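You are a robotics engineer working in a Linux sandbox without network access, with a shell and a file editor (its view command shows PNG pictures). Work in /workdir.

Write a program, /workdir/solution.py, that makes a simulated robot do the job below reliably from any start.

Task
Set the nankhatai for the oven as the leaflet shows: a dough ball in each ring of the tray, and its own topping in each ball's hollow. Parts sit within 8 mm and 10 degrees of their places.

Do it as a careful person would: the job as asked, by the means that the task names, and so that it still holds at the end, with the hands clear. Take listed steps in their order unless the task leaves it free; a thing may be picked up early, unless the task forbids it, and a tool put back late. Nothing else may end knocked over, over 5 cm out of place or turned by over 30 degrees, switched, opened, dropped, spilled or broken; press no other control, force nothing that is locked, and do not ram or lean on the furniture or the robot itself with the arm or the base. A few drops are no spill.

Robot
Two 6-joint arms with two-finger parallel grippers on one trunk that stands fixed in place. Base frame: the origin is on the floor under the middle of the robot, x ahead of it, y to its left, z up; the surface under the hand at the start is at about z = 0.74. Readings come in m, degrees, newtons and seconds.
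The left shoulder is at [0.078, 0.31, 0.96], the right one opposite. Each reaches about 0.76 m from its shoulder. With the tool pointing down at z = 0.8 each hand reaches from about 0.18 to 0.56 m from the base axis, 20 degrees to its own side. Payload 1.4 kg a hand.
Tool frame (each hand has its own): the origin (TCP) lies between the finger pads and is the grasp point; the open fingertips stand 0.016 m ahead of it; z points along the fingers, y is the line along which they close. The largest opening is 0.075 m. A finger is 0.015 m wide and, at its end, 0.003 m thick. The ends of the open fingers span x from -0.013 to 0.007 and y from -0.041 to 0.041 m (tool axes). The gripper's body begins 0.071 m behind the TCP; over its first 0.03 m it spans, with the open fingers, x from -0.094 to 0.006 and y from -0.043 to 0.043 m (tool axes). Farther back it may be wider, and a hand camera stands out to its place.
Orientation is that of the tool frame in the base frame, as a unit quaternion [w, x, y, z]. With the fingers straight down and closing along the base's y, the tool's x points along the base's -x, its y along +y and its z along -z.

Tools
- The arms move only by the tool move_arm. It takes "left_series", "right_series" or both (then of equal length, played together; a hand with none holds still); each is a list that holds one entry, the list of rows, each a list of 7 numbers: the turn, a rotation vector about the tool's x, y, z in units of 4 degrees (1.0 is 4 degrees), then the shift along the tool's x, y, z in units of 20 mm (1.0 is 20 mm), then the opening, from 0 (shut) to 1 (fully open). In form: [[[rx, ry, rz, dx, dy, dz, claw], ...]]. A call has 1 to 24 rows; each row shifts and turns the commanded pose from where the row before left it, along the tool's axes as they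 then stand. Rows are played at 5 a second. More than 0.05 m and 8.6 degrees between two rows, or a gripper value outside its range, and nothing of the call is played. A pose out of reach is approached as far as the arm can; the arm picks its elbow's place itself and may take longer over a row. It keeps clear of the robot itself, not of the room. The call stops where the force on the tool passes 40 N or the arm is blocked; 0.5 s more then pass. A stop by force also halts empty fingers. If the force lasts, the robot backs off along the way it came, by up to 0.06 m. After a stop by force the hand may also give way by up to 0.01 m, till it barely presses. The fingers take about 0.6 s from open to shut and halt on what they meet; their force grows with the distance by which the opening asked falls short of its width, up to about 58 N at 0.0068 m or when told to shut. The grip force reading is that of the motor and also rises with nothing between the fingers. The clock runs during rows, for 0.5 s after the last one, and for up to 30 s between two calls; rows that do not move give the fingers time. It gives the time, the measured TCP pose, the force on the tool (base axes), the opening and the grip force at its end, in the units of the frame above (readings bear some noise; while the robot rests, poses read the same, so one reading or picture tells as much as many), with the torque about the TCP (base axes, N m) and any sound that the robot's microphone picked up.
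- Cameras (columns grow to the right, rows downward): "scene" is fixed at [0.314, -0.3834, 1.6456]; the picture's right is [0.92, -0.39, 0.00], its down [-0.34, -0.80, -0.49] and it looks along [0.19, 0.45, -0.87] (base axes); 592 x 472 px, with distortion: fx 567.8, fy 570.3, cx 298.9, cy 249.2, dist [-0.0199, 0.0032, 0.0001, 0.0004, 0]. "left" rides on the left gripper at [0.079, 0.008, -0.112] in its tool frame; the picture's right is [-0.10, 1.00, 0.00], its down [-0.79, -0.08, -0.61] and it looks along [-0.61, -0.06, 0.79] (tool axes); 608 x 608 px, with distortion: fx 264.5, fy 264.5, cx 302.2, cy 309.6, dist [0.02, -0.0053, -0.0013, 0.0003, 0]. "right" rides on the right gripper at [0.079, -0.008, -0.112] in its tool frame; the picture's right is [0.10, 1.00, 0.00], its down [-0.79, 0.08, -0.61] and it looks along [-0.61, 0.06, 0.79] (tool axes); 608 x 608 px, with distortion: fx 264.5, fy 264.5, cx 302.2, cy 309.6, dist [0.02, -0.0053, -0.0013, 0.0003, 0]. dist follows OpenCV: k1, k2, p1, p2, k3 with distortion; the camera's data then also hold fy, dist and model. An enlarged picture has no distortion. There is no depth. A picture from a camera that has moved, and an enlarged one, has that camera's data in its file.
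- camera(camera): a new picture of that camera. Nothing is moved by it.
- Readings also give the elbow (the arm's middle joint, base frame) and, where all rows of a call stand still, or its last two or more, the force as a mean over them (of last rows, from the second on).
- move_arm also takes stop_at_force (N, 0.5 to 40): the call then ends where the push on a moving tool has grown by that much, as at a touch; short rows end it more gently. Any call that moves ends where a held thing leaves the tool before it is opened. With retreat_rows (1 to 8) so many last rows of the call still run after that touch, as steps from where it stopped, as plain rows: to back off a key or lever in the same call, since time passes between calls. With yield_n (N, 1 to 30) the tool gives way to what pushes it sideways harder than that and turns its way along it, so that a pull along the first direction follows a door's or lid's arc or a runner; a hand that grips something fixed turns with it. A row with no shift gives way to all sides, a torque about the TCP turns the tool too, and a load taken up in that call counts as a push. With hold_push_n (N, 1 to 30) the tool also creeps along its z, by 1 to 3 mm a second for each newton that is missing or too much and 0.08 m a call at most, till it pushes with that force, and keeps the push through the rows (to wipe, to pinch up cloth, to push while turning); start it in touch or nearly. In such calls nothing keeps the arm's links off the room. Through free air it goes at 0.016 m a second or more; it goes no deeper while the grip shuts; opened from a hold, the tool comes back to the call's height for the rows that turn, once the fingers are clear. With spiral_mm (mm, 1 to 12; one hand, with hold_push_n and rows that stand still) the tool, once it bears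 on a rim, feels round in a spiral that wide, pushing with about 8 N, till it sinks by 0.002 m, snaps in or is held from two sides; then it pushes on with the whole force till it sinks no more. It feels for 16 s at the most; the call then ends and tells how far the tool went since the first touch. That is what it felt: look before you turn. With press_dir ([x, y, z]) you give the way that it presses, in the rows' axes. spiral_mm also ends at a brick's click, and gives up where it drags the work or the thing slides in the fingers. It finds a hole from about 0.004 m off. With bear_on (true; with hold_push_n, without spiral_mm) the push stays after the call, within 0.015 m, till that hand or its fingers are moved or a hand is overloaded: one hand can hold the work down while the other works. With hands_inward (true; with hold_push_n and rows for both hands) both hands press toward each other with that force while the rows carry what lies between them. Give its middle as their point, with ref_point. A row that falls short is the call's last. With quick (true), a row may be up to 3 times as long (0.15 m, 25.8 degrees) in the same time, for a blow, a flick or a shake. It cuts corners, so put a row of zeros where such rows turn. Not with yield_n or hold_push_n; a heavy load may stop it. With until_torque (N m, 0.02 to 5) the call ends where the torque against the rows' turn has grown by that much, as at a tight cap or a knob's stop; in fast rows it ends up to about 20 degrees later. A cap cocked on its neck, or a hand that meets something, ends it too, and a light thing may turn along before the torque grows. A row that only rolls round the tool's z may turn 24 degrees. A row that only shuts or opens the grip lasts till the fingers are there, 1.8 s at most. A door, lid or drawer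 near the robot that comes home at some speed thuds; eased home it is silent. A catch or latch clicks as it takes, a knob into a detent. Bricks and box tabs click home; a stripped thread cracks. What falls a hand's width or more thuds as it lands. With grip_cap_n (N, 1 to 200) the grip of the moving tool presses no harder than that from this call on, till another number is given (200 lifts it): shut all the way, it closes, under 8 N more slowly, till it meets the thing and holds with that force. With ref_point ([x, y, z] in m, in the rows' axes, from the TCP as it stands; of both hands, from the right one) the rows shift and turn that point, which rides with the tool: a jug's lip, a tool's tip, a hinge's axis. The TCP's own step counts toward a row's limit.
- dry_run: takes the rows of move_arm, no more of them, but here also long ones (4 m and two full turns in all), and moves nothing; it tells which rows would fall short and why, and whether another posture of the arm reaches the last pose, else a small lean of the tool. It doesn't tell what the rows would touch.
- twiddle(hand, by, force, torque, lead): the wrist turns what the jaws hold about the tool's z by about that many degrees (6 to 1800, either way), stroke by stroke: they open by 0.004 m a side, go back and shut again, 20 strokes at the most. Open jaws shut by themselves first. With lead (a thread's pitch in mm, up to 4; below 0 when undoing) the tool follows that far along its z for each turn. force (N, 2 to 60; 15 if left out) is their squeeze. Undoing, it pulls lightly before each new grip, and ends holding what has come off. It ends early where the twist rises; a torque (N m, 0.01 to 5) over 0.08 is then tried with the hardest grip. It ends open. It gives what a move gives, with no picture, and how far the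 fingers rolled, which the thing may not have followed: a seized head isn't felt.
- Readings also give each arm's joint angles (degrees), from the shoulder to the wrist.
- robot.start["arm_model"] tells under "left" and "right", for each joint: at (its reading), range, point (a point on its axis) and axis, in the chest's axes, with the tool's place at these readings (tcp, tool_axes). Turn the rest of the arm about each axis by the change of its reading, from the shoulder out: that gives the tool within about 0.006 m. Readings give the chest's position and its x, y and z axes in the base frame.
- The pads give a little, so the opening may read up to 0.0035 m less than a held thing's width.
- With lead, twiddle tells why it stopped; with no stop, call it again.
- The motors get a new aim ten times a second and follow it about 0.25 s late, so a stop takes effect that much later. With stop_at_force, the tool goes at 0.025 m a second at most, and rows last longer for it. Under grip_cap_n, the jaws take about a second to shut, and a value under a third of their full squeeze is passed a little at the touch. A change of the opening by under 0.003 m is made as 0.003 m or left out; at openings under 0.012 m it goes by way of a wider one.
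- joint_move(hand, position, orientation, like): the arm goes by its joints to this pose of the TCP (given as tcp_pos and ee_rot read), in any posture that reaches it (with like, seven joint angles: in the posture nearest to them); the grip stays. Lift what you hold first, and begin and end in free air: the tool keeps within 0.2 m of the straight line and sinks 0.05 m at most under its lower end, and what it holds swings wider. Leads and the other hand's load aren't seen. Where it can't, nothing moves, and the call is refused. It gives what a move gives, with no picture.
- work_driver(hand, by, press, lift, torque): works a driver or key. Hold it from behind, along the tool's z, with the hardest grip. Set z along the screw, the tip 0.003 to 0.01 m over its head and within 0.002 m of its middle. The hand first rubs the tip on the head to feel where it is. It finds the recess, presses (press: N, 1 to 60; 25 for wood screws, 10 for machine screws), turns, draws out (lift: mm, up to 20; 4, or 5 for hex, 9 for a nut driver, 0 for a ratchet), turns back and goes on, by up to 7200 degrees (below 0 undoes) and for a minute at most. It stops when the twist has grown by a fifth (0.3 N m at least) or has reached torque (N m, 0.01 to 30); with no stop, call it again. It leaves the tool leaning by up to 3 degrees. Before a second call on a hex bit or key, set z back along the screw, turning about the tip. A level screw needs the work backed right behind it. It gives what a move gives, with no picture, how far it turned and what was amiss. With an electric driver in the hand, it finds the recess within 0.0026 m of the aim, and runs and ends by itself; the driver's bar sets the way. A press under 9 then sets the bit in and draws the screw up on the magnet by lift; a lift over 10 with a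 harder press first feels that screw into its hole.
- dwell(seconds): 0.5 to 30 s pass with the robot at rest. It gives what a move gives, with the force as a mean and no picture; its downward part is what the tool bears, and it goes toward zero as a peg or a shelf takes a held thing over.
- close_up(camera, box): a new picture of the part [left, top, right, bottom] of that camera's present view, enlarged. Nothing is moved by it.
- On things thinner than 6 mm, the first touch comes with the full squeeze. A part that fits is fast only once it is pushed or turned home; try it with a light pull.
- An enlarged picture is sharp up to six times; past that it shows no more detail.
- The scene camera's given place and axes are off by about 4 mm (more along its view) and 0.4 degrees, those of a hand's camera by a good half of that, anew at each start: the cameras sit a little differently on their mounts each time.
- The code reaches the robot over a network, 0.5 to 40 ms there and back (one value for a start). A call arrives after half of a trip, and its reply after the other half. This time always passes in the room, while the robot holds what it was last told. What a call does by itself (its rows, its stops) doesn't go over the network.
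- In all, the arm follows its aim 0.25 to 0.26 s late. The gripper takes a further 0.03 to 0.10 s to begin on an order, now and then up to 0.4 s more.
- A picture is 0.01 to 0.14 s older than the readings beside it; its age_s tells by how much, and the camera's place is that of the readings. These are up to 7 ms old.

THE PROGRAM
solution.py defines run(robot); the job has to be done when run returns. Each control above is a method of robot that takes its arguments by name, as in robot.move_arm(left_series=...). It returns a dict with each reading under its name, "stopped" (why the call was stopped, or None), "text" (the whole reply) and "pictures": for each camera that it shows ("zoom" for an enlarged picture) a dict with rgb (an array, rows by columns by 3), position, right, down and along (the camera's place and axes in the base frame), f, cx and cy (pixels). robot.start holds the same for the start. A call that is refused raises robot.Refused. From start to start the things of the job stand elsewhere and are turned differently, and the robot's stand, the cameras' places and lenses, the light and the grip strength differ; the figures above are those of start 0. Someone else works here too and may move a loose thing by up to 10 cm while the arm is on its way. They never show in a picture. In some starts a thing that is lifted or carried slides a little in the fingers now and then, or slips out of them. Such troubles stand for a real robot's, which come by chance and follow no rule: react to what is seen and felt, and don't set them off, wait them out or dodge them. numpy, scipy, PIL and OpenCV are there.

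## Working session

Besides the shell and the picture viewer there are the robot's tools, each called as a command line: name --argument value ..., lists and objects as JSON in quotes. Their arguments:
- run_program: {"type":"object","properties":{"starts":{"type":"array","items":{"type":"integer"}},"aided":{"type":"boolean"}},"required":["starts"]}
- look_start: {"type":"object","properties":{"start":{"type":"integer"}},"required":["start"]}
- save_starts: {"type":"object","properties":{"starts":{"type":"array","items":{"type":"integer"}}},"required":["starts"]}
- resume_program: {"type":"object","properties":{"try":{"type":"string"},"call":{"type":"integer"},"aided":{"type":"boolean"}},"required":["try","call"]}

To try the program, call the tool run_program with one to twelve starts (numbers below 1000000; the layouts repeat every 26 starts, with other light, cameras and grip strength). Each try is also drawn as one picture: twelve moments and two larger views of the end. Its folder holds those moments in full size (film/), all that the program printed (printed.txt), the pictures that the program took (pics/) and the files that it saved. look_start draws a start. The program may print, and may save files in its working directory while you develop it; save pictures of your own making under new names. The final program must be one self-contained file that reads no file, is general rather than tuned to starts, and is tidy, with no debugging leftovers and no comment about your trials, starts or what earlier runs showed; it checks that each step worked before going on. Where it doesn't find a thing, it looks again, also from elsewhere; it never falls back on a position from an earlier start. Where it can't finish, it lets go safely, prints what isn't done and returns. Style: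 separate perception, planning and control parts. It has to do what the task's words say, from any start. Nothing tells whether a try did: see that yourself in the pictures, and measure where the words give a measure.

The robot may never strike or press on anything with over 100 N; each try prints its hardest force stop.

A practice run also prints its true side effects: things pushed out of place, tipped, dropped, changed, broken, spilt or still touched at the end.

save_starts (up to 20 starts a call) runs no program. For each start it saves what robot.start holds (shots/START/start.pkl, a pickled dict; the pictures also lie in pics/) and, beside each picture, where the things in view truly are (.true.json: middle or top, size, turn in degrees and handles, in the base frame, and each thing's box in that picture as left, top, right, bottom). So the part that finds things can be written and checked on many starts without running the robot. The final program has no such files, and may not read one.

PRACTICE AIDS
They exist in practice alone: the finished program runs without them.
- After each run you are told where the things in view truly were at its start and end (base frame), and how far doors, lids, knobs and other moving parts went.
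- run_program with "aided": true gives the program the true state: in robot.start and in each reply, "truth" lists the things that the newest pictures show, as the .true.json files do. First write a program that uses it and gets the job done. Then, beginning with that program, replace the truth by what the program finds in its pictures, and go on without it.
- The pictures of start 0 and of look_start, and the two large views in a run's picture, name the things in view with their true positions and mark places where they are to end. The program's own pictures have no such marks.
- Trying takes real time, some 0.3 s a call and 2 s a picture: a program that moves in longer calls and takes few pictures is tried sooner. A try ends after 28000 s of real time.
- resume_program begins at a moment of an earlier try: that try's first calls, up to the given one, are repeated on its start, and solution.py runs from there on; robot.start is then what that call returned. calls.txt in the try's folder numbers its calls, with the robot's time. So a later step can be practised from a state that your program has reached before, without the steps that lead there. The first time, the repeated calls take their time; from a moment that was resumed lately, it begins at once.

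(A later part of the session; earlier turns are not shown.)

```bash
cd /workdir; cat src/d_percept.py src/d_percept2.py
```

```text
# ======================================================================================
# Perception
# ======================================================================================

class Picture:
    """A picture together with its camera's pose."""

    def __init__(self, data, pose=None, cast=None):
        self.rgb = np.asarray(data["rgb"], np.float32)
        self.cast = cast        # the liner's tint as this camera sees it
        self.focal = np.array([data["f"], data.get("fy", data["f"])])
        self.centre = np.array([data["cx"], data["cy"]])
        self.distortion = np.array(data.get("dist", np.zeros(5)), float)
        if pose is None:
            axes = np.array([data["right"], data["down"], data["along"]], float).T
            pose = frame(Rotation.from_matrix(axes).as_matrix(), data["position"])
        self.pose = pose

    def project(self, points):
        """Pixels (column, row) of points."""
        local = apply(inverse(self.pose), points)
        x, y = np.moveaxis(local[..., :2] / np.maximum(local[..., 2:], 1e-3), -1, 0)
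        k1, k2, p1, p2, k3 = self.distortion
        r2 = np.minimum(x * x + y * y, 4)
        gain = 1 + r2 * (k1 + r2 * (k2 + r2 * k3))
        return self.centre + self.focal * np.stack([x * gain + 2 * p1 * x * y + p2 * (r2 + 2 * x * x),
                                                    y * gain + 2 * p2 * x * y + p1 * (r2 + 2 * y * y)], -1)

    def sample(self, points):
        """Colours at a two-dimensional array of points; black outside the picture."""
        return cv2.remap(self.rgb, self.project(points).astype(np.float32), None, cv2.INTER_LINEAR)

    @property
    def eye(self):
        return self.pose[:3, 3]


class Grid:
    """Square cells over a part of the table; rows run along x and columns along y."""

    def __init__(self, low, high, cell=MM):
        self.low, self.cell = np.array(low, float), cell
        self.shape = tuple(np.ceil((np.array(high) - self.low) / cell).astype(int))

    def points(self, z):
        cells = np.stack(np.indices(self.shape), -1)
        return np.dstack([self.place(cells), np.full(self.shape, z)])

    def place(self, cells):
        return self.low + self.cell * np.asarray(cells)

    def cells(self, points):
        cells = np.rint((points[..., :2] - self.low) / self.cell).astype(int)
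        return np.clip(cells[..., 0], 0, self.shape[0] - 1), np.clip(cells[..., 1], 0, self.shape[1] - 1)


def disc(radius):
    """A round kernel; the radius is in pixels."""
    steps = np.arange(-int(radius), int(radius) + 1)
    return (np.hypot(steps[:, None], steps) <= radius + 0.01).astype(np.uint8)


def band_mean(image, inner, outer):
    """The mean of an image over the ring between two radii (pixels) round every pixel."""
    steps = np.arange(-int(outer), int(outer) + 1)
    radius = np.hypot(steps[:, None], steps)
    kernel = ((radius >= inner) & (radius <= outer)).astype(np.float32)
    return cv2.filter2D(image.astype(np.float32), -1, kernel / kernel.sum(), borderType=cv2.BORDER_CONSTANT)


def tray_pose(x, y, yaw):
    """The tray's frame on the liner. It looks alike after a half turn: its x is taken to the right."""
    return frame(turn(2, wrap(yaw + 100 * DEG, np.pi) - 100 * DEG), [x, y, LINER_Z])


def search_tray(picture, expected=None):
    """The rough pose of the tray by its printed rings, and how many of them show."""
    grid = Grid((0.28, -0.3), (0.76, 0.58))
    view = picture.sample(grid.points(LINER_Z))
    paper = cv2.morphologyEx(view, cv2.MORPH_CLOSE, disc(4))
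    ink = np.clip(5 * (1 - view[..., 0] / (paper[..., 0] + 1)) - 0.5, 0, 1) * (paper[..., 0] > 1.15 * paper[..., 2])
    radius = RING_RADIUS / grid.cell
    rings = 3 * band_mean(ink, radius - 3, radius + 3) - 3 * band_mean(ink, radius + 5, radius + 10)
    rings = np.clip(cv2.GaussianBlur(cv2.dilate(rings, disc(5)), (0, 0), 3), 0, 0.6)[::2, ::2] / 0.6
    padded = np.pad(rings, 60)
    places = grid.points(LINER_Z)[::2, ::2]
    doubt = 0 if expected is None else (length(places - expected[:3, 3]) / 0.06) ** 2
    best = (-np.inf, 0, None)
    for yaw in DEG * np.arange(-180, 0, 2):
        steps = 60 + np.rint(RINGS @ turn(2, yaw).T / (2 * grid.cell)).astype(int)
        count = sum(padded[i:i + rings.shape[0], j:j + rings.shape[1]] for i, j, _ in steps)
        score = count - doubt
        if expected is not None:
            score = score - (wrap(yaw - bearing(expected[:3, 0]), np.pi) / (15 * DEG)) ** 2
        cell = np.unravel_index(score.argmax(), score.shape)
        if score[cell] > best[0]:
            best = (score[cell], count[cell], tray_pose(*places[cell][:2], yaw))
    return best[2], best[1]


def trace_rings(picture, tray, reach):
    """Points on the printed rings, searched for within `reach` of where the tray's pose puts them.

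    Gives their rays in the camera's frame, their rings' numbers and the pixels to a metre there.
    """
    offsets = np.linspace(-reach, reach, 41)
    spokes = heading(np.linspace(0, 2 * np.pi, 48, endpoint=False))
    lines = RINGS[:, None, None] + spokes[None, :, None] * (RING_RADIUS + offsets)[:, None]
    lines = apply(tray, lines.reshape(-1, len(offsets), 3))
    colours = picture.sample(lines)
    light = colours[..., 0] + colours[..., 1]
    inside, outside, darkest = light[:, :4].mean(1), light[:, -4:].mean(1), light.min(1)
    paper = np.minimum(inside, outside)
    ink = np.maximum((0.75 * paper + 0.25 * darkest)[:, None] - light, 0) + 1e-9
    middle = ink @ offsets / ink.sum(1)
    spread = np.sqrt((ink * (offsets - middle[:, None]) ** 2).sum(1) / ink.sum(1))
    scale = length(picture.project(lines[:, -1]) - picture.project(lines[:, 0])) / (2 * reach)
    good = ((darkest < 0.8 * paper) & (abs(inside - outside) < 0.15 * paper) & (paper > 100)
            & (spread < np.hypot(0.9 * MM, 0.6 / np.maximum(scale, 1))) & (scale > 300)
            & (colours[:, 0, 0] > 1.15 * colours[:, 0, 2]))
    points = lines[:, 0] + (lines[:, -1] - lines[:, 0]) * ((middle + reach) / (2 * reach))[:, None]
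    return apply(inverse(picture.pose), points[good]), np.nonzero(good)[0] // len(spokes), scale[good]


def fit_rings(picture, tray, camera_doubt):
    """The camera's pose that makes the picture show the rings on `tray`, with its covariance, or None.

    `camera_doubt` gives six spreads by which the picture's own pose may be off.
    """
    given, change = picture.pose, np.zeros(6)
    centres = apply(tray, RINGS)
    for reach in MM * np.array([8, 8, 4, 3, 3]):
        picture.pose = nudged(given, change * camera_doubt)
        rays, numbers, scale = trace_rings(picture, tray, reach)
        picture.pose = given

        def misfit(trial):
            camera = nudged(given, trial * camera_doubt)
            way = rays @ camera[:3, :3].T
            points = camera[:3, 3] + way * ((LINER_Z - camera[2, 3]) / way[:, 2:])
            return np.r_[(length(points - centres[numbers]) - RING_RADIUS) * scale / 0.4, trial]

        fit = least_squares(misfit, change, loss="soft_l1")
        if len(rays) >= 25:     # balls in the rings leave few points with bare liner far to both sides
            change = fit.x
    if len(rays) < 40 or np.median(abs(fit.fun)) > 0.8 or (np.bincount(numbers) >= 6).sum() < 3:
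        return None
    return nudged(given, change * camera_doubt), np.linalg.inv(fit.jac.T @ fit.jac) * np.outer(camera_doubt, camera_doubt)


def sight_camera(picture, tray):
    """The pose of a camera that may be some degrees off, measured on the rings of the tray."""
    seen, count = search_tray(picture, tray)
    if count < 2.5:
        return None
    if seen[:3, 0] @ tray[:3, 0] < 0:
        seen = seen @ frame(turn(2, np.pi))
    picture.pose = tray @ inverse(seen) @ picture.pose
    return fit_rings(picture, tray, np.r_[[40 * MM] * 3, [8 * DEG] * 3])


def measure_tray(picture, guess):
    """The tray's pose as a well-placed camera sees it near a guess, or None."""
    fit = fit_rings(picture, guess, np.r_[[10 * MM] * 2, 3 * MM, [0.3 * DEG] * 2, 3 * DEG])
    if fit is None:
        return None
    seen = picture.pose @ inverse(fit[0]) @ guess
    return frame(turn(2, bearing(seen[:3, 0])), at_height(picture.eye, seen[:3, 3], LINER_Z))


def find_tray(picture, expected=None, rings=5.0):
    """The tray's pose if at least so many of its rings show in the picture of a well-placed camera, or None."""
    guess, count = search_tray(picture, expected)
    return measure_tray(picture, guess) if count >= rings else None


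def is_same_tray(tray, other):
    return (length(tray[:3, 3] - other[:3, 3]) < 4 * MM
            and abs(wrap(bearing(tray[:3, 0]) - bearing(other[:3, 0]), np.pi)) < 2 * DEG)


# ---- Colours ------------------------------------------------------------------------

def tint(colours):
    return -np.diff(np.log(colours + 4), axis=-1)


def tint_distances(colours, cast):
    """How far colours are from each material's."""
    u, v = np.moveaxis(tint(colours) - cast.astype(np.float32), -1, 0)
    distances = {}
    for name, ((u0, v0), (u1, v1)) in TINTS.items():
        du, dv = u1 - u0, v1 - v0
        share = np.clip(((u - u0) * du + (v - v0) * dv) / (du * du + dv * dv), 0, 1)
        distances[name] = np.hypot(u - u0 - share * du, v - v0 - share * dv)
    return distances


def likeness(distances, name):
    """From 0 to 1: over a half where a colour is nearer to this material's than to any other."""
    alike = BROWNS if name in BROWNS else {name}
    own, rival = distances[name], np.min([distances[other] for other in TINTS if other not in alike], 0)
    return np.clip(0.5 + (rival - own) / (rival + own + 0.02), 0, 1)


# ---- The exact pose of a part -------------------------------------------------------

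SPOKES = heading(np.linspace(0, 2 * np.pi, 90, endpoint=False))[:, :2]
FINE_SPOKES = heading(np.linspace(0, 2 * np.pi, 240, endpoint=False))[:, :2]
PATCH_CELL = 0.1 * MM
MOST_MISFIT = 1.5        # of an outline that is a part's own, in units of its noise
STRAINS = np.array([np.diag([1.0, 0, 0]), np.diag([0, 1.0, 0]), [[0, 0.5, 0], [0.5, 0, 0], [0, 0, 0]]])


@dataclass
class Outline:
    """A part's outline in a plane through it that faces the camera."""

    plane: np.ndarray
    distance: float
    points: np.ndarray
    normals: np.ndarray
    patch: np.ndarray       # the picture in that plane

    @property
    def eye(self):
        return apply(self.plane, [0, 0, -self.distance])

    def offset(self, point):
        """How far a point is from the ray through the outline's middle."""
        return length(apply(inverse(self.plane), point)[:2])


def facing(eye, point):
    along = unit(point - eye)
    right = unit(np.cross(along, [0.001, 0, 1]))
    return frame(np.column_stack([right, np.cross(along, right), along]), point)


def best_loop(score, stiffness):
    """The smooth closed path with the best sum over an array of spokes by radii."""
    radii = np.arange(score.shape[1])
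    cost = stiffness * (radii[:, None] - radii) ** 2
    total, sources = np.zeros(len(radii)), []
    for spoke in range(-15, len(score) + 15):
        options = total[:, None] - cost
        sources.append(options.argmax(0))
        total = options[sources[-1], radii] + score[spoke % len(score)]
    path = [total.argmax()]
    for source in sources[:0:-1]:
        path.append(source[path[-1]])
    return np.array(path[::-1][15:-15])


def trace_outline(picture, kind, guess):
    """The outline of a part of this kind that shows near a guessed place, or None."""
    size = SHAPES[kind].radius
    cells = int((size + 5 * MM) / PATCH_CELL)
    square = PATCH_CELL * np.dstack([*np.meshgrid(*2 * [np.arange(-cells, cells + 1)]), np.zeros(2 * [2 * cells + 1])])
    plane, coarse = facing(picture.eye, guess), 1.3 * square[::5, ::5]
    colours = cv2.blur(picture.sample(apply(plane, coarse)), (2, 2))
    alike, middle = coarse[likeness(tint_distances(colours, picture.cast), kind) > 0.5], np.zeros(3)
    for _ in range(8):
        near = alike[length(alike - middle) < size + MM]
        if len(near) < 60:
            return None
        middle = near.mean(0)
    plane = facing(picture.eye, apply(plane, middle))
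    patch = picture.sample(apply(plane, square))

    radii = np.arange(0.2 * size, size + 4 * MM, 0.08 * MM)
    polar = (SPOKES[:, None] * radii[:, None] / PATCH_CELL + cells).astype(np.float32)
    colours = cv2.remap(cv2.GaussianBlur(patch, (0, 0), 1.2), polar, None, cv2.INTER_LINEAR)
    alike = np.cumsum(np.pad(likeness(tint_distances(colours, picture.cast), kind), ((0, 0), (15, 15)), "edge"), 1)
    ending = (2 * alike[:, 15:-15] - alike[:, :-30] - alike[:, 30:]) / 15
    colours = cv2.GaussianBlur(np.sqrt(cv2.remap(patch, polar, None, cv2.INTER_LINEAR) + 4), (0, 1), 1.2)
    edge = length(np.gradient(colours, axis=1))
    path = best_loop(ending + 0.8 * edge / (edge + 0.1), 0.12 * (0.08 * MM / (radii * 2 * np.pi / len(SPOKES))) ** 2)
    points = SPOKES * radii[path][:, None]
    normals = unit(np.roll(points, -3, 0) - np.roll(points, 3, 0))[:, ::-1] * [1, -1]
    clear = ending[np.arange(len(path)), path] > 0.3
    if clear.mean() < 0.45:
        return None
    return Outline(plane, length(plane[:3, 3] - picture.eye), points[clear], normals[clear], patch)


def trial_rotations(shape):
    """Rotations spread over all the ways in which a part can lie."""
    if not shape.is_round:
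        yaw, pitch, roll = combinations(*(DEG * np.arange(*steps) for steps in ((0, 360, 15), (-60, 61, 20), (0, 360, 30))))
        return turn(2, yaw) @ turn(1, pitch) @ turn(0, roll)
    count = 1700 if shape is CHERRY else 200
    return turn(2, 2.39996 * np.arange(count)) @ turn(1, np.arccos(np.linspace(1, -1, count)))


def match_roughly(shape, outline, rotations):
    """How badly the part's outline matches under each rotation, and where its middle then shows."""
    points, normals = outline.points[::3], outline.normals[::3]
    reach = ((normals @ outline.plane[:3, :2].T @ rotations).astype(np.float32) @ shape.corners.T.astype(np.float32))
    gaps = (points * normals).sum(1) - reach.max(-1)
    middles = gaps @ np.linalg.pinv(normals).T
    return np.log1p(((gaps - middles @ normals.T) / (0.4 * MM)) ** 2).mean(1), middles


def match_cherry(outline, rotations):
    """How well a cherry's rim and sharp edges show under each rotation, and where its middle then shows.

    Reflections hide its colour near the rim, so the traced outline only tells where to search.
    """
    middles = match_roughly(CHERRY, outline, rotations)[1]
    down, right = np.gradient(cv2.GaussianBlur(np.sqrt(outline.patch + 4), (0, 0), 1.3), axis=(0, 1))
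    edges = np.array([length(np.cos(angle) * right + np.sin(angle) * down) for angle in np.arange(8) * np.pi / 8])
    grain, side = np.median(edges), len(down)
    edges = np.array([cv2.dilate(np.maximum(edge - cv2.GaussianBlur(edge, (0, 0), 3), 0), disc(1)) for edge in edges])
    edges = (edges / (edges + 1.5 * grain + 0.005)).ravel()
    shifts = np.column_stack(combinations(*2 * [np.arange(-8, 9, 2)]))

    def strength(points, normals, weights):
        flat = (points[..., :2] + middles[:, None]) * outline.distance / (outline.distance + points[..., 2:])
        column, row = np.moveaxis(np.clip(np.rint(flat / PATCH_CELL).astype(int) + side // 2, 8, side - 9), -1, 0)
        cells = (np.rint(bearing(normals) * 8 / np.pi).astype(int) % 8 * side + row) * side + column
        return np.einsum("rp,rps->rs", weights, edges[cells[..., None] + shifts @ [1, side]] - 0.27) / len(spokes)

    spokes = heading(np.linspace(0, 2 * np.pi, 24, endpoint=False))
    local = frame(outline.plane[:3, :3].T @ rotations)
    corners = apply(local, CHERRY.corners)
    rim = np.take_along_axis(corners, (corners @ spokes.T).argmax(1)[..., None], 1)
    score = strength(rim, spokes, np.ones(rim.shape[:2])) - 0.001 * (shifts ** 2).sum(1)
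    for radius, height, *slopes in CHERRY_CREASES:
        away = np.max([apply(local, np.cos(slope) * spokes + np.sin(slope) * UP)[..., 2] for slope in slopes], 0)
        normals = np.cross(apply(local, np.cross(UP, spokes)), UP)
        score += 1.5 * strength(apply(local, radius * spokes + height * UP), normals, np.clip(-4 * away - 0.3, 0, 1))
    return score.max(1), middles + PATCH_CELL * shifts[score.argmax(1)]


def pose_doubt(shifts, turns, axes=np.eye(3)):
    """What a pose may be off by, one error to a column: spreads along and about some axes."""
    return np.kron(np.eye(2), axes) * np.r_[np.broadcast_to(shifts, 3), np.broadcast_to(turns, 3)]


def refine_pose(shape, outlines, pose, prior, doubt):
    """Fits a pose to outlines and a doubtful prior. Gives it, its cost and its misfit."""
    count, noise = len(outlines), 0.12 * MM
    # Fitted along with it: each outline's shift (the last one is trusted), each one's swelling, the part's strains.
    spreads = np.r_[[0.7 * MM] * (2 * count - 2), [0.03 * MM] * 2, [0.06 * MM] * count, [shape.softness] * len(STRAINS)]
    stiffness, slack = block_diag(np.linalg.inv(doubt @ doubt.T), np.diag(spreads ** -2)), 0 * spreads
    damping = stiffness + np.diag(np.r_[[0] * 3, [20] * 3, slack])
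    strained = shape.corners @ STRAINS
    for _ in range(12):
        slopes, gaps = [], []
        corners = shape.corners + np.tensordot(slack[3 * count:], strained, 1)
        for number, outline in enumerate(outlines):
            shift = slice(2 * number, 2 * number + 2)
            local = apply(inverse(outline.plane) @ pose, corners)
            flat = local[:, :2] * outline.distance / (outline.distance + local[:, 2:]) + slack[shift]
            reach = FINE_SPOKES @ flat.T
            beyond = outline.points @ FINE_SPOKES.T - reach.max(1)
            side = beyond.argmax(1)
            normals, corner = FINE_SPOKES[side], reach.argmax(1)[side]
            points = apply(outline.plane, np.column_stack([outline.points, local[corner, 2]]))
            pushes = np.column_stack([normals, -(normals * outline.points).sum(1) / outline.distance])
            pushes = pushes @ outline.plane[:3, :3].T
            own = np.zeros((len(side), len(slack)))
            own[:, shift], own[:, 2 * count + number] = normals, 1
            own[:, 3 * count:] = (strained[:, corner] * (pushes @ pose[:3, :3])).sum(-1).T
            slopes.append(np.hstack([pushes, np.cross(points - pose[:3, 3], pushes), own]))
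            gaps.append(beyond.max(1) - slack[2 * count + number])
        slopes, gaps = np.vstack(slopes), np.concatenate(gaps)
        weights, state = 0.5 / (noise ** 2 + gaps ** 2), np.r_[difference(prior, pose), slack]
        change = np.linalg.solve((slopes.T * weights) @ slopes + damping, slopes.T @ (weights * gaps) - stiffness @ state)
        pose, slack = nudged(pose, change[:6]), slack + change[6:]
    cost = 0.5 * np.log1p((gaps / noise) ** 2).sum() + state @ stiffness @ state
    return pose, cost, np.percentile(abs(gaps), 60) / noise


def lies_differently(shape, poses, pose):
    """The angle by which poses of a part are turned from one pose; a round part's own turn does not count."""
    if shape.is_round:
        return np.arccos(np.clip(poses[..., :3, 2] @ pose[:3, 2], -1, 1))
    return length(rotation_between(pose, poses))


@dataclass
class Fit:
    pose: np.ndarray
    matches: bool       # the outlines are those of such a part
    lead: float         # by how much it beats the best fit that lies another way


def fit_cherry(outlines, rotations, guess, doubt):
    scores, middles = map(np.array, zip(*(match_cherry(outline, rotations) for outline in outlines)))
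    total = scores.sum(0)
    best = total.argmax()
    stiffness = np.linalg.inv(doubt @ doubt.T)[:3, :3]
    pull = stiffness @ guess[:3, 3]
    for outline, middle in zip(outlines, middles[:, best]):
        point = apply(outline.plane, np.r_[middle, 0])
        along = unit(point - outline.eye)
        across = (np.eye(3) - np.outer(along, along)) / (0.1 * MM if outline is outlines[-1] else 0.7 * MM) ** 2
        stiffness, pull = stiffness + across, pull + across @ point
    pose = frame(rotations[best], np.linalg.solve(stiffness, pull))
    others = total[lies_differently(CHERRY, rotations, pose) > 25 * DEG]
    return Fit(pose, scores[:, best].mean() > 0.15, 60 * (total[best] - others.max(initial=-np.inf)))


def fit_part(shape, outlines, guess):
    """The pose that explains a part's outlines best; it is near the guess, but may lie any way."""
    rotations, doubt = np.concatenate([trial_rotations(shape), guess[None, :3, :3]]), pose_doubt(8 * MM, 10.0)
    if shape is CHERRY:
        return fit_cherry(outlines, rotations, guess, doubt)
    costs = sum(match_roughly(shape, outline, rotations)[0] for outline in outlines)
    starts = []
    for start in frame(rotations[np.argsort(costs)[:200]], guess[:3, 3]):
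        if len(starts) < 4 and (not starts or lies_differently(shape, np.array(starts), start).min() > 35 * DEG):
            starts.append(start)
    if not shape.is_round:
        starts += list(starts[0] @ frame(turn(0, DEG * np.arange(0, 360, 30)) @ turn(2, [[0], [np.pi]])).reshape(-1, 4, 4))
    fits = [refine_pose(shape, outlines, start, start, doubt) for start in starts + [guess]]
    pose, cost, misfit = min(fits, key=lambda fit: fit[1])
    others = [fit[1] for fit in fits if lies_differently(shape, fit[0], pose) > 25 * DEG]
    return Fit(pose, misfit < MOST_MISFIT, min(others, default=np.inf) - cost)


def refit_part(shape, outline, expected, doubt):
    """The pose of a part that should lie as expected, by one outline; None if that does not match."""
    if shape is CHERRY:
        fit = fit_cherry([outline], expected[None, :3, :3], expected, doubt)
        return fit.pose if fit.matches else None
    loosest = doubt[:, 3 + length(doubt[:, 3:].T).argmax()]
    fits = [refine_pose(shape, [outline], nudged(expected, step * loosest), expected, doubt) for step in (-1, 0, 1)]
    pose, _, misfit = min(fits, key=lambda fit: fit[1])
    return pose if misfit < MOST_MISFIT else None
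```

```bash
cd /workdir; cat src/d_percept3.py src/e_world.py src/f_plan.py
```

```text
# ---- What lies where on the table ---------------------------------------------------

TABLE = Grid((0.1, -0.55), (0.8, 0.85))
MATERIALS = list(TINTS)


def in_sight(mount, points, opening=OPEN, load=NO_LOAD):
    """Whether the hand's camera sees these points of the tool's frame, past the gripper and its load."""
    local = apply(inverse(mount), points)
    inside = (abs(local[..., :2]) < 1.08 * local[..., 2:]).all(-1)
    way = points - mount[:3, 3]
    for x, end in ((0.009, 0.02), (-0.005, 0.02), (-0.02, 0.008), (-0.038, -0.02), (-0.055, -0.05)):
        share = (x - mount[0, 3]) / np.minimum(way[..., 0], -1e-6)
        y, z = abs(mount[1, 3] + share * way[..., 1]), mount[2, 3] + share * way[..., 2]
        finger = (z < end) & (y > opening / 2 - 3 * MM) & (y < opening / 2 + 14 * MM)
        inside &= ~((share < 1) & (finger | ((z < -0.062) & (y < 0.065))))
    if len(load):
        middle = load.mean(0)
        inside &= length(np.cross(unit(way), middle - mount[:3, 3])) > length(load - middle).max() + 6 * MM
    return inside


class TableView:
    """What material a hand's camera sees at the places of the table that it sees well."""

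    def __init__(self, picture, mount, opening, load=NO_LOAD):
        self.picture, self.eye = picture, picture.eye
        colours = cv2.GaussianBlur(picture.rgb, (0, 0), 0.7)
        self.labels = np.argmin(list(tint_distances(colours, picture.cast).values()), 0).astype(np.uint8)
        self.light = colours.sum(-1)
        self._tool, self._hand = picture.pose @ inverse(mount), (mount, opening, load)
        reach = min(1.45 * (self.eye[2] - TABLE_Z), 0.36)
        (top, bottom), (left, right) = TABLE.cells(self.eye + reach * np.array([[-1], [1]]))
        self.window = np.s_[top:bottom, left:right]
        self.grid = Grid(TABLE.place((top, left)), TABLE.place((bottom - 0.5, right - 0.5)))

    def shows(self, points):
        way, (mount, opening, load) = self.eye - points, self._hand
        return (in_sight(mount, apply(inverse(self._tool), points), opening, load)
                & (unit(way)[..., 2] > 0.57) & (length(way) < 0.45))

    def level(self, z):
        """The materials (-1 where none is seen) and the brightness of the window's cells at one height."""
        points = self.grid.points(z)
        pixels = self.picture.project(points).astype(np.float32)
        labels, light = (cv2.remap(image, pixels, None, cv2.INTER_NEAREST) for image in (self.labels, self.light))
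        return np.where(self.shows(points) & (light > 0), labels.astype(int), -1), light

    def lacks(self, kind, pose):
        """Whether the place of a part is in plain view and does not have its colour."""
        points = apply(pose, SHAPES[kind].dots * 0.8)
        pixels = self.picture.project(points)[None].astype(np.float32)
        labels = cv2.remap(self.labels, pixels, None, cv2.INTER_NEAREST)
        return self.shows(points).all() and is_material(labels, kind).mean() < 0.15


def is_material(labels, *names):
    names = set(names) | (BROWNS if BROWNS & set(names) else set())
    return np.isin(labels, [MATERIALS.index(name) for name in names])


def morph(mask, operation, radius):
    """Opens, closes, widens or narrows a mask of the table's cells by a radius."""
    def widen(cells):
        return cv2.distanceTransform((~cells).astype(np.uint8), cv2.DIST_L2, 5) <= radius / TABLE.cell

    def narrow(cells):
        return ~widen(~cells)

    for step in {"widen": [widen], "narrow": [narrow], "open": [narrow, widen], "close": [widen, narrow]}[operation]:
        mask = step(mask)
    return mask


def inside_plate(pose, size, points):
    """How far points lie inside the outline of a level plate with rounded corners."""
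    local = abs(apply(inverse(pose), points)[..., :2]) - np.asarray(size) / 2 + 10 * MM
    return 10 * MM - length(np.maximum(local, 0)) - np.minimum(local.max(-1), 0)


def spot_parts(view, tray):
    """Candidates for parts in one view, as (score, kind, a point on the ray to it)."""
    labels, _ = view.level(RIM_Z)
    points, seen = view.grid.points(RIM_Z), labels >= 0
    on_liner = view.eye + (points - view.eye) * (LINER_Z - view.eye[2]) / (RIM_Z - view.eye[2])
    border = abs(inside_plate(tray, LINER_SIZE, on_liner) - 3 * MM) < 7 * MM
    found = []
    for kind, shape in SHAPES.items():
        alike = is_material(labels, kind)
        if kind == "cherry":    # glare on its flat side looks pink
            alike |= is_material(labels, "rose") & morph(morph(alike, "open", MM), "close", 8 * MM)
        if kind == "almond":    # the liner's border has its colour
            alike &= ~border | morph(alike, "open", 5 * MM)
        hole, inner, outer = (10, 17, 28) if shape is BALL else (0, 6.5, 15) if shape is CHERRY else (0, 4.5, 17)
        score = band_mean(alike, hole, inner) - 1.5 * band_mean(alike, outer, outer + 5)
        score = cv2.GaussianBlur(score, (0, 0), min(inner / 2, 4))
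        peaks = (score > 0.5) & (score == cv2.dilate(score, np.ones(2 * [int(2 * inner) + 9], np.uint8)))
        for cell in np.argwhere(peaks & morph(seen, "narrow", shape.radius)):
            near = alike & (length(points - points[tuple(cell)]) < shape.radius + 3 * MM)
            if near.any():
                found.append((float(score[tuple(cell)]), kind, points[near].mean(0)))
    return found


def map_table(views, tray):
    """The boards, as (pose, size), and a mask of the cells that something else stands on."""
    votes = {name: np.zeros(TABLE.shape, np.float32) for name in ("seen", "white", "blue", "pale", "red")}
    for view in views:
        (low, low_light), (high, high_light) = view.level(TABLE_Z), view.level(BOARD_Z)
        bright = np.minimum(2 * low_light, high_light) > 0.75 * np.median(low_light[is_material(low, "wood", "liner")])
        weight = ((low >= 0) & (high >= 0)) / length(view.grid.points(TABLE_Z) - view.eye) ** 4
        for name, mask in (("seen", True), ("white", is_material(low, "grey") & is_material(high, "grey") & bright),
                           ("blue", is_material(low, "blue") & is_material(high, "blue")),
                           ("pale", is_material(low, "grey")), ("red", is_material(low, "rose", "cherry", "cocoa"))):
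            votes[name][view.window] += weight * mask
    points = TABLE.points(TABLE_Z)
    free = inside_plate(tray, TRAY_SIZE, points) < -2 * MM
    boards = []
    for colour in ("white", "blue"):
        mask = morph((votes[colour] > 0.5 * votes["seen"]) & free, "open", 2 * MM)
        solid = np.zeros(TABLE.shape, np.uint8)
        cv2.drawContours(solid, cv2.findContours(mask.astype(np.uint8), cv2.RETR_EXTERNAL, cv2.CHAIN_APPROX_NONE)[0], -1, 1, -1)
        count, labels, stats, _ = cv2.connectedComponentsWithStats(morph(solid > 0, "open", 25 * MM).astype(np.uint8))
        near = [n for n in range(1, count) if points[labels == n][:, 0].mean() < tray[0, 3] + 0.1]
        if near:
            cells = np.argwhere(labels == max(near, key=lambda n: stats[n, cv2.CC_STAT_AREA]))
            centre, size, angle = cv2.minAreaRect(cells.astype(np.float32))
            boards.append((frame(turn(2, angle * DEG), [*TABLE.place(centre), BOARD_Z]), TABLE.cell * np.array(size) + MM))
            free &= inside_plate(*boards[-1], points) < -3 * MM
    other = morph((votes["pale"] + votes["red"] > 0.6 * votes["seen"]) & free, "close", 2 * MM)
    heaps, clutter = morph(other, "open", 8 * MM), morph(other, "open", 26 * MM)
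    for _ in range(6):
        clutter = morph(clutter, "widen", 5 * MM) & heaps
    return boards, morph(clutter, "widen", 4 * MM) & free


# ---- What is known of the table -----------------------------------------------------

class Terrain:
    """How high things stand over each place of the table."""

    def __init__(self, heights):
        self.heights = np.full(TABLE.shape, heights, np.float32)
        self._widened = {}

    def add(self, points):
        """Raises the terrain to a dense cloud of points."""
        np.maximum.at(self.heights, TABLE.cells(points), points[..., 2].astype(np.float32))
        self._widened = {}

    def height(self, points, margin=0.0):
        """The greatest height within `margin` of each point."""
        if margin not in self._widened:
            self._widened[margin] = cv2.dilate(self.heights, disc(margin / TABLE.cell))
        return self._widened[margin][TABLE.cells(points)]

    def clearance(self, poses, points, margin=0.0):
        """How far each pose may sink before one of its points comes within `margin` of something."""
        placed = apply(poses, points)
        return (placed[..., 2] - self.height(placed, margin)).min(-1)

    def is_visible(self, part, eyes):
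        """Whether nothing stands between a part and each of the eyes."""
        rays = part.centre + unit(eyes - part.centre)[..., None, :] * (part.shape.radius + MM * np.arange(5, 80, 3))[:, None]
        return (rays[..., 2] - self.height(rays, 6 * MM) > 3 * MM).all(-1)

    def meet(self, eye, point, above):
        """Where the ray from an eye through a point comes down to this height over the terrain."""
        ray = at_height(eye, point, np.arange(CLUTTER_Z, TABLE_Z, -0.5 * MM)[:, None])
        return ray[np.argmax(ray[:, 2] - self.height(ray) <= above)]


@dataclass(eq=False)
class Part:
    kind: str
    pose: np.ndarray
    score: float = 1.0      # how clearly it showed
    exact: bool = False     # measured from close by; else only its place is known, to some millimetres
    tries: int = 0          # how often it has been the one to move

    @property
    def shape(self):
        return SHAPES[self.kind]

    @property
    def centre(self):
        return self.pose[:3, 3]

    def surface(self):
        if self.exact:
            return apply(self.pose, self.shape.skin)
        return self.centre + BALL.skin * (np.array([self.shape.radius] * 2 + [0.6 * self.shape.height]) + 2 * MM) / BALL.skin.max(0)


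class World:
    """The tray, the boards and the parts, as last seen."""

    def __init__(self):
        self.tray = self.boards = self.clutter = self.ground = None
        self.parts = []
        self.mirages = []       # what looked like a part from afar, but not from close by
        self.slips = Counter()  # for each kind, how often the fingers have lost a part of it

    def arrange(self, tray, boards, clutter):
        self.tray, self.boards, self.clutter = tray, boards, clutter
        points, heights = TABLE.points(TABLE_Z), np.where(clutter, CLUTTER_Z, TABLE_Z)
        for pose, size, z in [(*board, BOARD_Z) for board in boards] + [(tray, TRAY_SIZE, RIM_Z), (tray, LINER_SIZE, LINER_Z)]:
            heights[inside_plate(pose, size, points) > 0] = z
        self.ground = Terrain(heights)

    def terrain(self, *without):
        doubtful = [mirage for mirage in self.mirages if mirage.shape is BALL]
        return self._terrain(part for part in self.parts + doubtful if part not in without)

    def support(self, shape):
        """What a part of this shape may rest on."""
        return self.ground if shape is BALL else self._terrain(part for part in self.parts if part.shape is BALL)

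    def _terrain(self, parts):
        terrain = Terrain(self.ground.heights)
        for part in parts:
            terrain.add(part.surface())
        return terrain

    def observe(self, *views):
        """Forgets the parts that are gone from their places and takes in those that are new."""
        for view in views:
            for parts in (self.parts, self.mirages):
                parts[:] = [part for part in parts if not (
                    view.lacks(part.kind, part.pose) and self.terrain(part).is_visible(part, view.eye))]
        seen = [(*candidate, view.eye) for view in views for candidate in spot_parts(view, self.tray)]
        for score, kind, point, eye in sorted(seen, key=lambda each: (SHAPES[each[1]] is not BALL, -each[0])):
            known = self.parts + [mirage for mirage in self.mirages if mirage.kind == kind]
            if not self.clutter[TABLE.cells(point)] and not any(self._explains(part, kind, eye, point) for part in known):
                centre = self.support(SHAPES[kind]).meet(eye, point, SHAPES[kind].height / 2)
                self.parts.append(Part(kind, frame(position=centre), score))

    @staticmethod
    def _explains(part, kind, eye, point):
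        """Whether what looked like a part of this kind along a ray is only this part, or its edge."""
        off = length(np.cross(part.centre - eye, unit(point - eye)))
        if part.shape is BALL and SHAPES[kind] is not BALL:
            alike = {part.kind, kind} == BROWNS
            return off < BALL.radius + 2 * MM and (alike or off > 11 * MM)
        return off < part.shape.radius + 2 * MM and (part.shape is BALL or SHAPES[kind] is not BALL)

    def record(self, part, pose, eye):
        """Takes in a part's measured pose, moved along the ray from an eye until it rests; level if it lies flat."""
        support, ray = self.support(part.shape), unit(pose[:3, 3] - eye)
        level = frame(turn(2, bearing(pose[:3, 0])), pose[:3, 3])
        for choice in [level, pose] if tilt(pose) < 12 * DEG else [pose]:
            gap = support.clearance(choice, part.shape.dots)
            if abs(gap) < (1.5 if choice is level else 2.5) * MM:
                pose = shifted(choice, gap * ray / max(-ray[2], 0.5) * [1, 1, 0] - gap * UP)
                break
        part.pose, part.exact = pose, True
        self.parts = [other for other in self.parts
                      if other is not part and length(other.centre - part.centre) > 7 * MM] + [part]

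    def ball_in(self, ring):
        """The measured ball that lies in a ring of the tray, or None."""
        centre = apply(self.tray, RINGS[ring])
        return next((part for part in self.parts
                     if part.shape is BALL and part.exact and length((part.centre - centre)[:2]) < 12 * MM), None)

    def places(self, kind):
        """The poses in which the parts of a kind are to end, by ring; toppings have none until their balls are there."""
        shape, places = SHAPES[kind], {}
        for ring in 3 * ROWS[kind] + np.arange(3):
            ball = self.ball_in(ring)
            if shape is BALL or (ball and ROWS[ball.kind] == ROWS[kind]):
                floor = apply(self.tray, RINGS[ring]) if shape is BALL else apply(ball.pose, HOLLOW_FLOOR)
                places[ring] = frame(self.tray[:3, :3], floor + shape.height / 2 * UP)
        return places

    def ring_of(self, part):
        """The ring in which a part sits as it should, well within the limits, or None."""
        most_shift = (0.55 if part.shape is BALL else 0.8) * MOST_SHIFT
        for ring, place in self.places(part.kind).items():
            shifts = length(part.centre - place[:3, 3]), length((part.centre - apply(self.tray, RINGS[ring]))[:2])
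            if part.exact and max(shifts) < most_shift and lies_differently(part.shape, part.pose, place) < 0.8 * MOST_TURN:
                return ring
        return None

    def open_places(self, kind):
        taken = {self.ring_of(part) for part in self.parts if part.kind == kind}
        return {ring: place for ring, place in self.places(kind).items() if ring not in taken}

    def carrier(self, part):
        """The ball in a ring of the tray on which a topping lies, or None."""
        balls = (self.ball_in(ring) for ring in range(len(RINGS)) if part.shape is not BALL)
        return next((ball for ball in balls if ball and length((ball.centre - part.centre)[:2]) < 15 * MM), None)

    def crowding(self, part, point, gap):
        """The loose parts that would be within a gap of this one if it lay at a point, nearest first."""
        gaps = {other: length((other.centre - point)[:2]) - other.shape.radius - part.shape.radius for other in self.parts
                if other is not part and other.centre[2] > point[2] - part.shape.height / 2 - 4 * MM}
        return [other for other in sorted(gaps, key=gaps.get) if gaps[other] < gap and self.ring_of(other) is None]

    def free_spots(self, *without):
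        """Points on the table or a board, in easy reach, round which there is room to set a part down."""
        spots = np.column_stack(combinations(np.arange(0.3, 0.55, 0.03), np.arange(-0.33, 0.55, 0.03), [0.0]))
        spots[:, 2] = self.ground.height(spots)
        around = spots[:, None] + np.vstack([radius * heading(np.arange(20) * np.pi / 10) for radius in (0, 0.018, 0.034)])
        return spots[(self.terrain(*without).height(around, 12 * MM).max(1) < spots[:, 2] + MM)
                     & (self.ground.height(around).min(1) > spots[:, 2] - MM)
                     & (inside_plate(self.tray, TRAY_SIZE, spots) < 0) & (spots[:, 2] < RIM_Z)]

# ======================================================================================
# Planning
# ======================================================================================

# A finger's outline in the tool's x and z, from the camera side round its end to the far side.
FINGER_OUTLINE = MM * np.array([
    [7, -60], [7, -40], [7, -25], [7, -12], [7, -4], [7, 2], [7, 6], [7, 10], [6.5, 13], [5.5, 16], [2.7, 16],
    [0, 16], [-2.7, 16], [-5.5, 16], [-8, 13.7], [-10.5, 11.3], [-13, 9], [-15.5, 5.5], [-18, 2], [-22, -5],
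    [-24.5, -9.5], [-27, -14], [-30.5, -20], [-34, -26], [-38.5, -34], [-43, -42], [-54, -60]])
HAND_BODY = np.vstack([
    np.column_stack(combinations(np.linspace(-0.094, 0.006, 6), np.linspace(-0.045, 0.045, 5), [-0.071])),
    np.column_stack(combinations([-0.1, 0.012], [-0.05, 0.0, 0.05], [-0.105])),
    np.column_stack(combinations([0.03, 0.06, 0.08, 0.1], [-0.024, 0.0, 0.024], [-0.1])),
    np.column_stack(combinations([0.1], [-0.024, 0.0, 0.024], [-0.125])),
    np.column_stack(combinations([-0.11, 0.02], [-0.065, 0.065], [-0.19]))])
GLIMPSE_CLEARANCE, TRAVEL_CLEARANCE = 16 * MM, 12 * MM
LEAST_X = 0.18      # of the hand; nearer than that the wrist comes close to the trunk


def finger_points(*openings):
    """Points on both faces of both fingers at these openings (numbers or arrays), in the tool's frame."""
    x, z = FINGER_OUTLINE.T
    thickness = np.interp(z, MM * np.array([-70, 0, 16]), MM * np.array([8, 5.5, 3]))
    faces = [side * (np.asarray(opening)[..., None] / 2 + face * thickness)
             for opening in openings for side in (-1, 1) for face in (0, 1)]
    return np.concatenate([np.stack(np.broadcast_arrays(x, y, z), -1) for y in faces], -2)


def hand_points(opening, load=NO_LOAD):
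    return np.vstack([finger_points(opening), HAND_BODY, load])


def in_workspace(poses):
    """Whether the hand stays clear of the trunk, of the leaflet behind the tray and of what lies beside the table."""
    x, y, z = np.moveaxis(apply(poses, HAND_BODY), -1, 0)
    return ((x < 0.685 + 0.25 * (z - TABLE_Z)) & (x > LEAST_X) & (y > -0.46)).all(-1)


def travel_effort(model, joints, poses):
    return abs(model.joints_for(poses) - joints).max(-1)


def viewpoints(model, target, distances, terrain, rng, load=NO_LOAD, count=5000):
    """Poses that the arm can safely take with a target in plain view of its camera."""
    azimuth = bearing(target - model.foot)
    rotations = hand_rotation(azimuth + DEG * np.clip(rng.normal(0, 50, count), -105, 105),
                              DEG * rng.uniform(-28, 44, count), DEG * rng.uniform(-15, 15, count))
    rays = turn(1, -DEG * rng.uniform(2, 36, count)) @ turn(0, DEG * rng.normal(0, 15, count)) @ UP
    seen = model.mount[:3, 3] + rays * rng.uniform(*distances, (count, 1))
    poses = frame(rotations, target - (rotations @ seen[..., None])[..., 0])
    poses = poses[(model.reach_margin(poses) > 4 * DEG) & in_workspace(poses)]
    return poses[terrain.clearance(poses, hand_points(OPEN, load), 15 * MM) > GLIMPSE_CLEARANCE]


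def share_in_sight(model, poses, centre, radius, opening=OPEN, load=NO_LOAD):
    """The share of a level circle that the camera sees from each pose."""
    spokes = heading(np.linspace(0, 2 * np.pi, 16, endpoint=False))
    circle = centre + radius * np.vstack([spokes, spokes[::2] / 2])
    return in_sight(model.mount, apply(inverse(poses), circle), opening, load).mean(-1)


def plan_overview(model, joints, centre, radius, terrain, rng, opening=OPEN, load=NO_LOAD):
    """A pose from which the camera looks down on a patch of the table, or None."""
    poses = viewpoints(model, centre, (max(0.15, 1.4 * radius), 0.45), terrain, rng, load)
    if not len(poses):
        return None
    way = apply(poses, model.mount[:3, 3]) - centre
    merit = (6 * share_in_sight(model, poses, centre, radius, opening, load) + 2 * unit(way)[:, 2] - 2 * length(way)
             - 0.15 * travel_effort(model, joints, poses))
    return poses[merit.argmax()]


def plan_close_look(model, joints, part, earlier, world, rng):
    """A pose for a close look at a part, from another side than the earlier directions, or None."""
    target = part.centre
    poses = viewpoints(model, target, (0.12, 0.27), world.terrain(), rng)
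    eyes = apply(poses, model.mount[:3, 3])
    good = (share_in_sight(model, poses, target, 0.028) == 1) & world.terrain(part).is_visible(part, eyes)
    if not good.any():
        return None
    poses, way = poses[good], eyes[good] - target
    if earlier:
        novelty = np.minimum(np.arccos(np.clip(unit(way) @ np.array(earlier).T, -1, 1)).min(1), 60 * DEG)
    else:
        novelty = np.minimum(np.arcsin(unit(way)[:, 2]), 70 * DEG)
    return poses[(novelty - 2.5 * length(way) - 0.2 * travel_effort(model, joints, poses)).argmax()]


def plan_calibration_view(model, joints, tray, terrain, rng, count=6000):
    """A working posture unlike those sighted so far from which the camera sees most of the rings, or None."""
    tips = np.column_stack([rng.uniform(0.27, 0.64, count), -model.sign * rng.uniform(-0.15, 0.55, count),
                            rng.uniform(0.81, 0.88, count) + (0.04 if len(model.sightings) < 2 else 0)])
    rotations = hand_rotation(bearing(tips - model.foot) + DEG * np.clip(rng.normal(0, 50, count), -100, 100),
                              DEG * rng.uniform(-25, 42, count), DEG * rng.uniform(-12, 12, count))
    poses = frame(rotations, tips - rotations @ FINGERTIP)
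    poses = poses[(model.reach_margin(poses) > DEG * (20 if len(model.sightings) < 3 else 6)) & in_workspace(poses)]
    poses = poses[terrain.clearance(poses, hand_points(OPEN), 15 * MM) > GLIMPSE_CLEARANCE]
    rings = apply(tray, RINGS)
    way = apply(poses, model.mount[:3, 3])[:, None] - rings
    sharp = way[..., 2] / length(way) ** 2 > 1.25
    seen = (in_sight(model.mount, apply(inverse(poses), rings)) & sharp).sum(1)
    poses = poses[seen >= min(seen.max(initial=0), 8 if len(model.sightings) < 2 else 5)]
    if not len(poses):
        return None
    done = np.array([sighting[0] for sighting in model.sightings] or [joints])
    novelty = length((model.joints_for(poses)[:, None] - done) * [2, 1, 1, 1, 1, 0.5]).min(1)
    return poses[(np.minimum(novelty, 1.5) - 0.15 * travel_effort(model, joints, poses)).argmax()]


def eased(steps):
    """Shares of a way, from the first step to the last, that start and end gently."""
    share = np.arange(1, steps + 1) / steps
    return 0.3 * share + 0.7 * share * share * (3 - 2 * share)


def plan_travel(model, start, goal, terrain, points, detour):
    """Joints along a way between two poses that keeps `points` of the tool's frame off the terrain and the trunk."""
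    first, last = model.joints_for(start), model.joints_for(goal)
    extent = difference(start, goal)
    steps = int(np.ceil(max(2, length(extent[:3]) / 0.026, length(extent[3:]) / (5 * DEG), abs(last - first).max() / (5.5 * DEG))))
    poses = model.tool_pose(first + (last - first) * eased(steps)[:, None], 0.0)
    nearest = apply(poses, HAND_BODY)[..., 0].min(1)
    needs = np.zeros((steps, 3))
    needs[:, 0] = min(LEAST_X, nearest[0], nearest[-1]) - nearest + 0.03 * detour
    needs[:, 2] = TRAVEL_CLEARANCE - terrain.clearance(poses, points, 15 * MM) + 0.03 * detour
    apart = abs(np.arange(steps)[:, None] - np.arange(steps))
    offsets = np.maximum((needs - 5 * MM * np.maximum(apart - 1, 0)[..., None]).max(1), 0)
    return model.joints_for(np.concatenate([shifted(poses, offsets), goal[None]]))


def plan_glide(model, start, goal, play, stride=6 * MM):
    """Joints along the straight way between two poses."""
    extent = difference(start, goal)
    steps = int(np.ceil(max(1, length(extent[:3]) / stride, length(extent[3:]) / (2 * DEG))))
    return model.joints_for(np.array([nudged(start, share * extent) for share in eased(steps)]), play)
```

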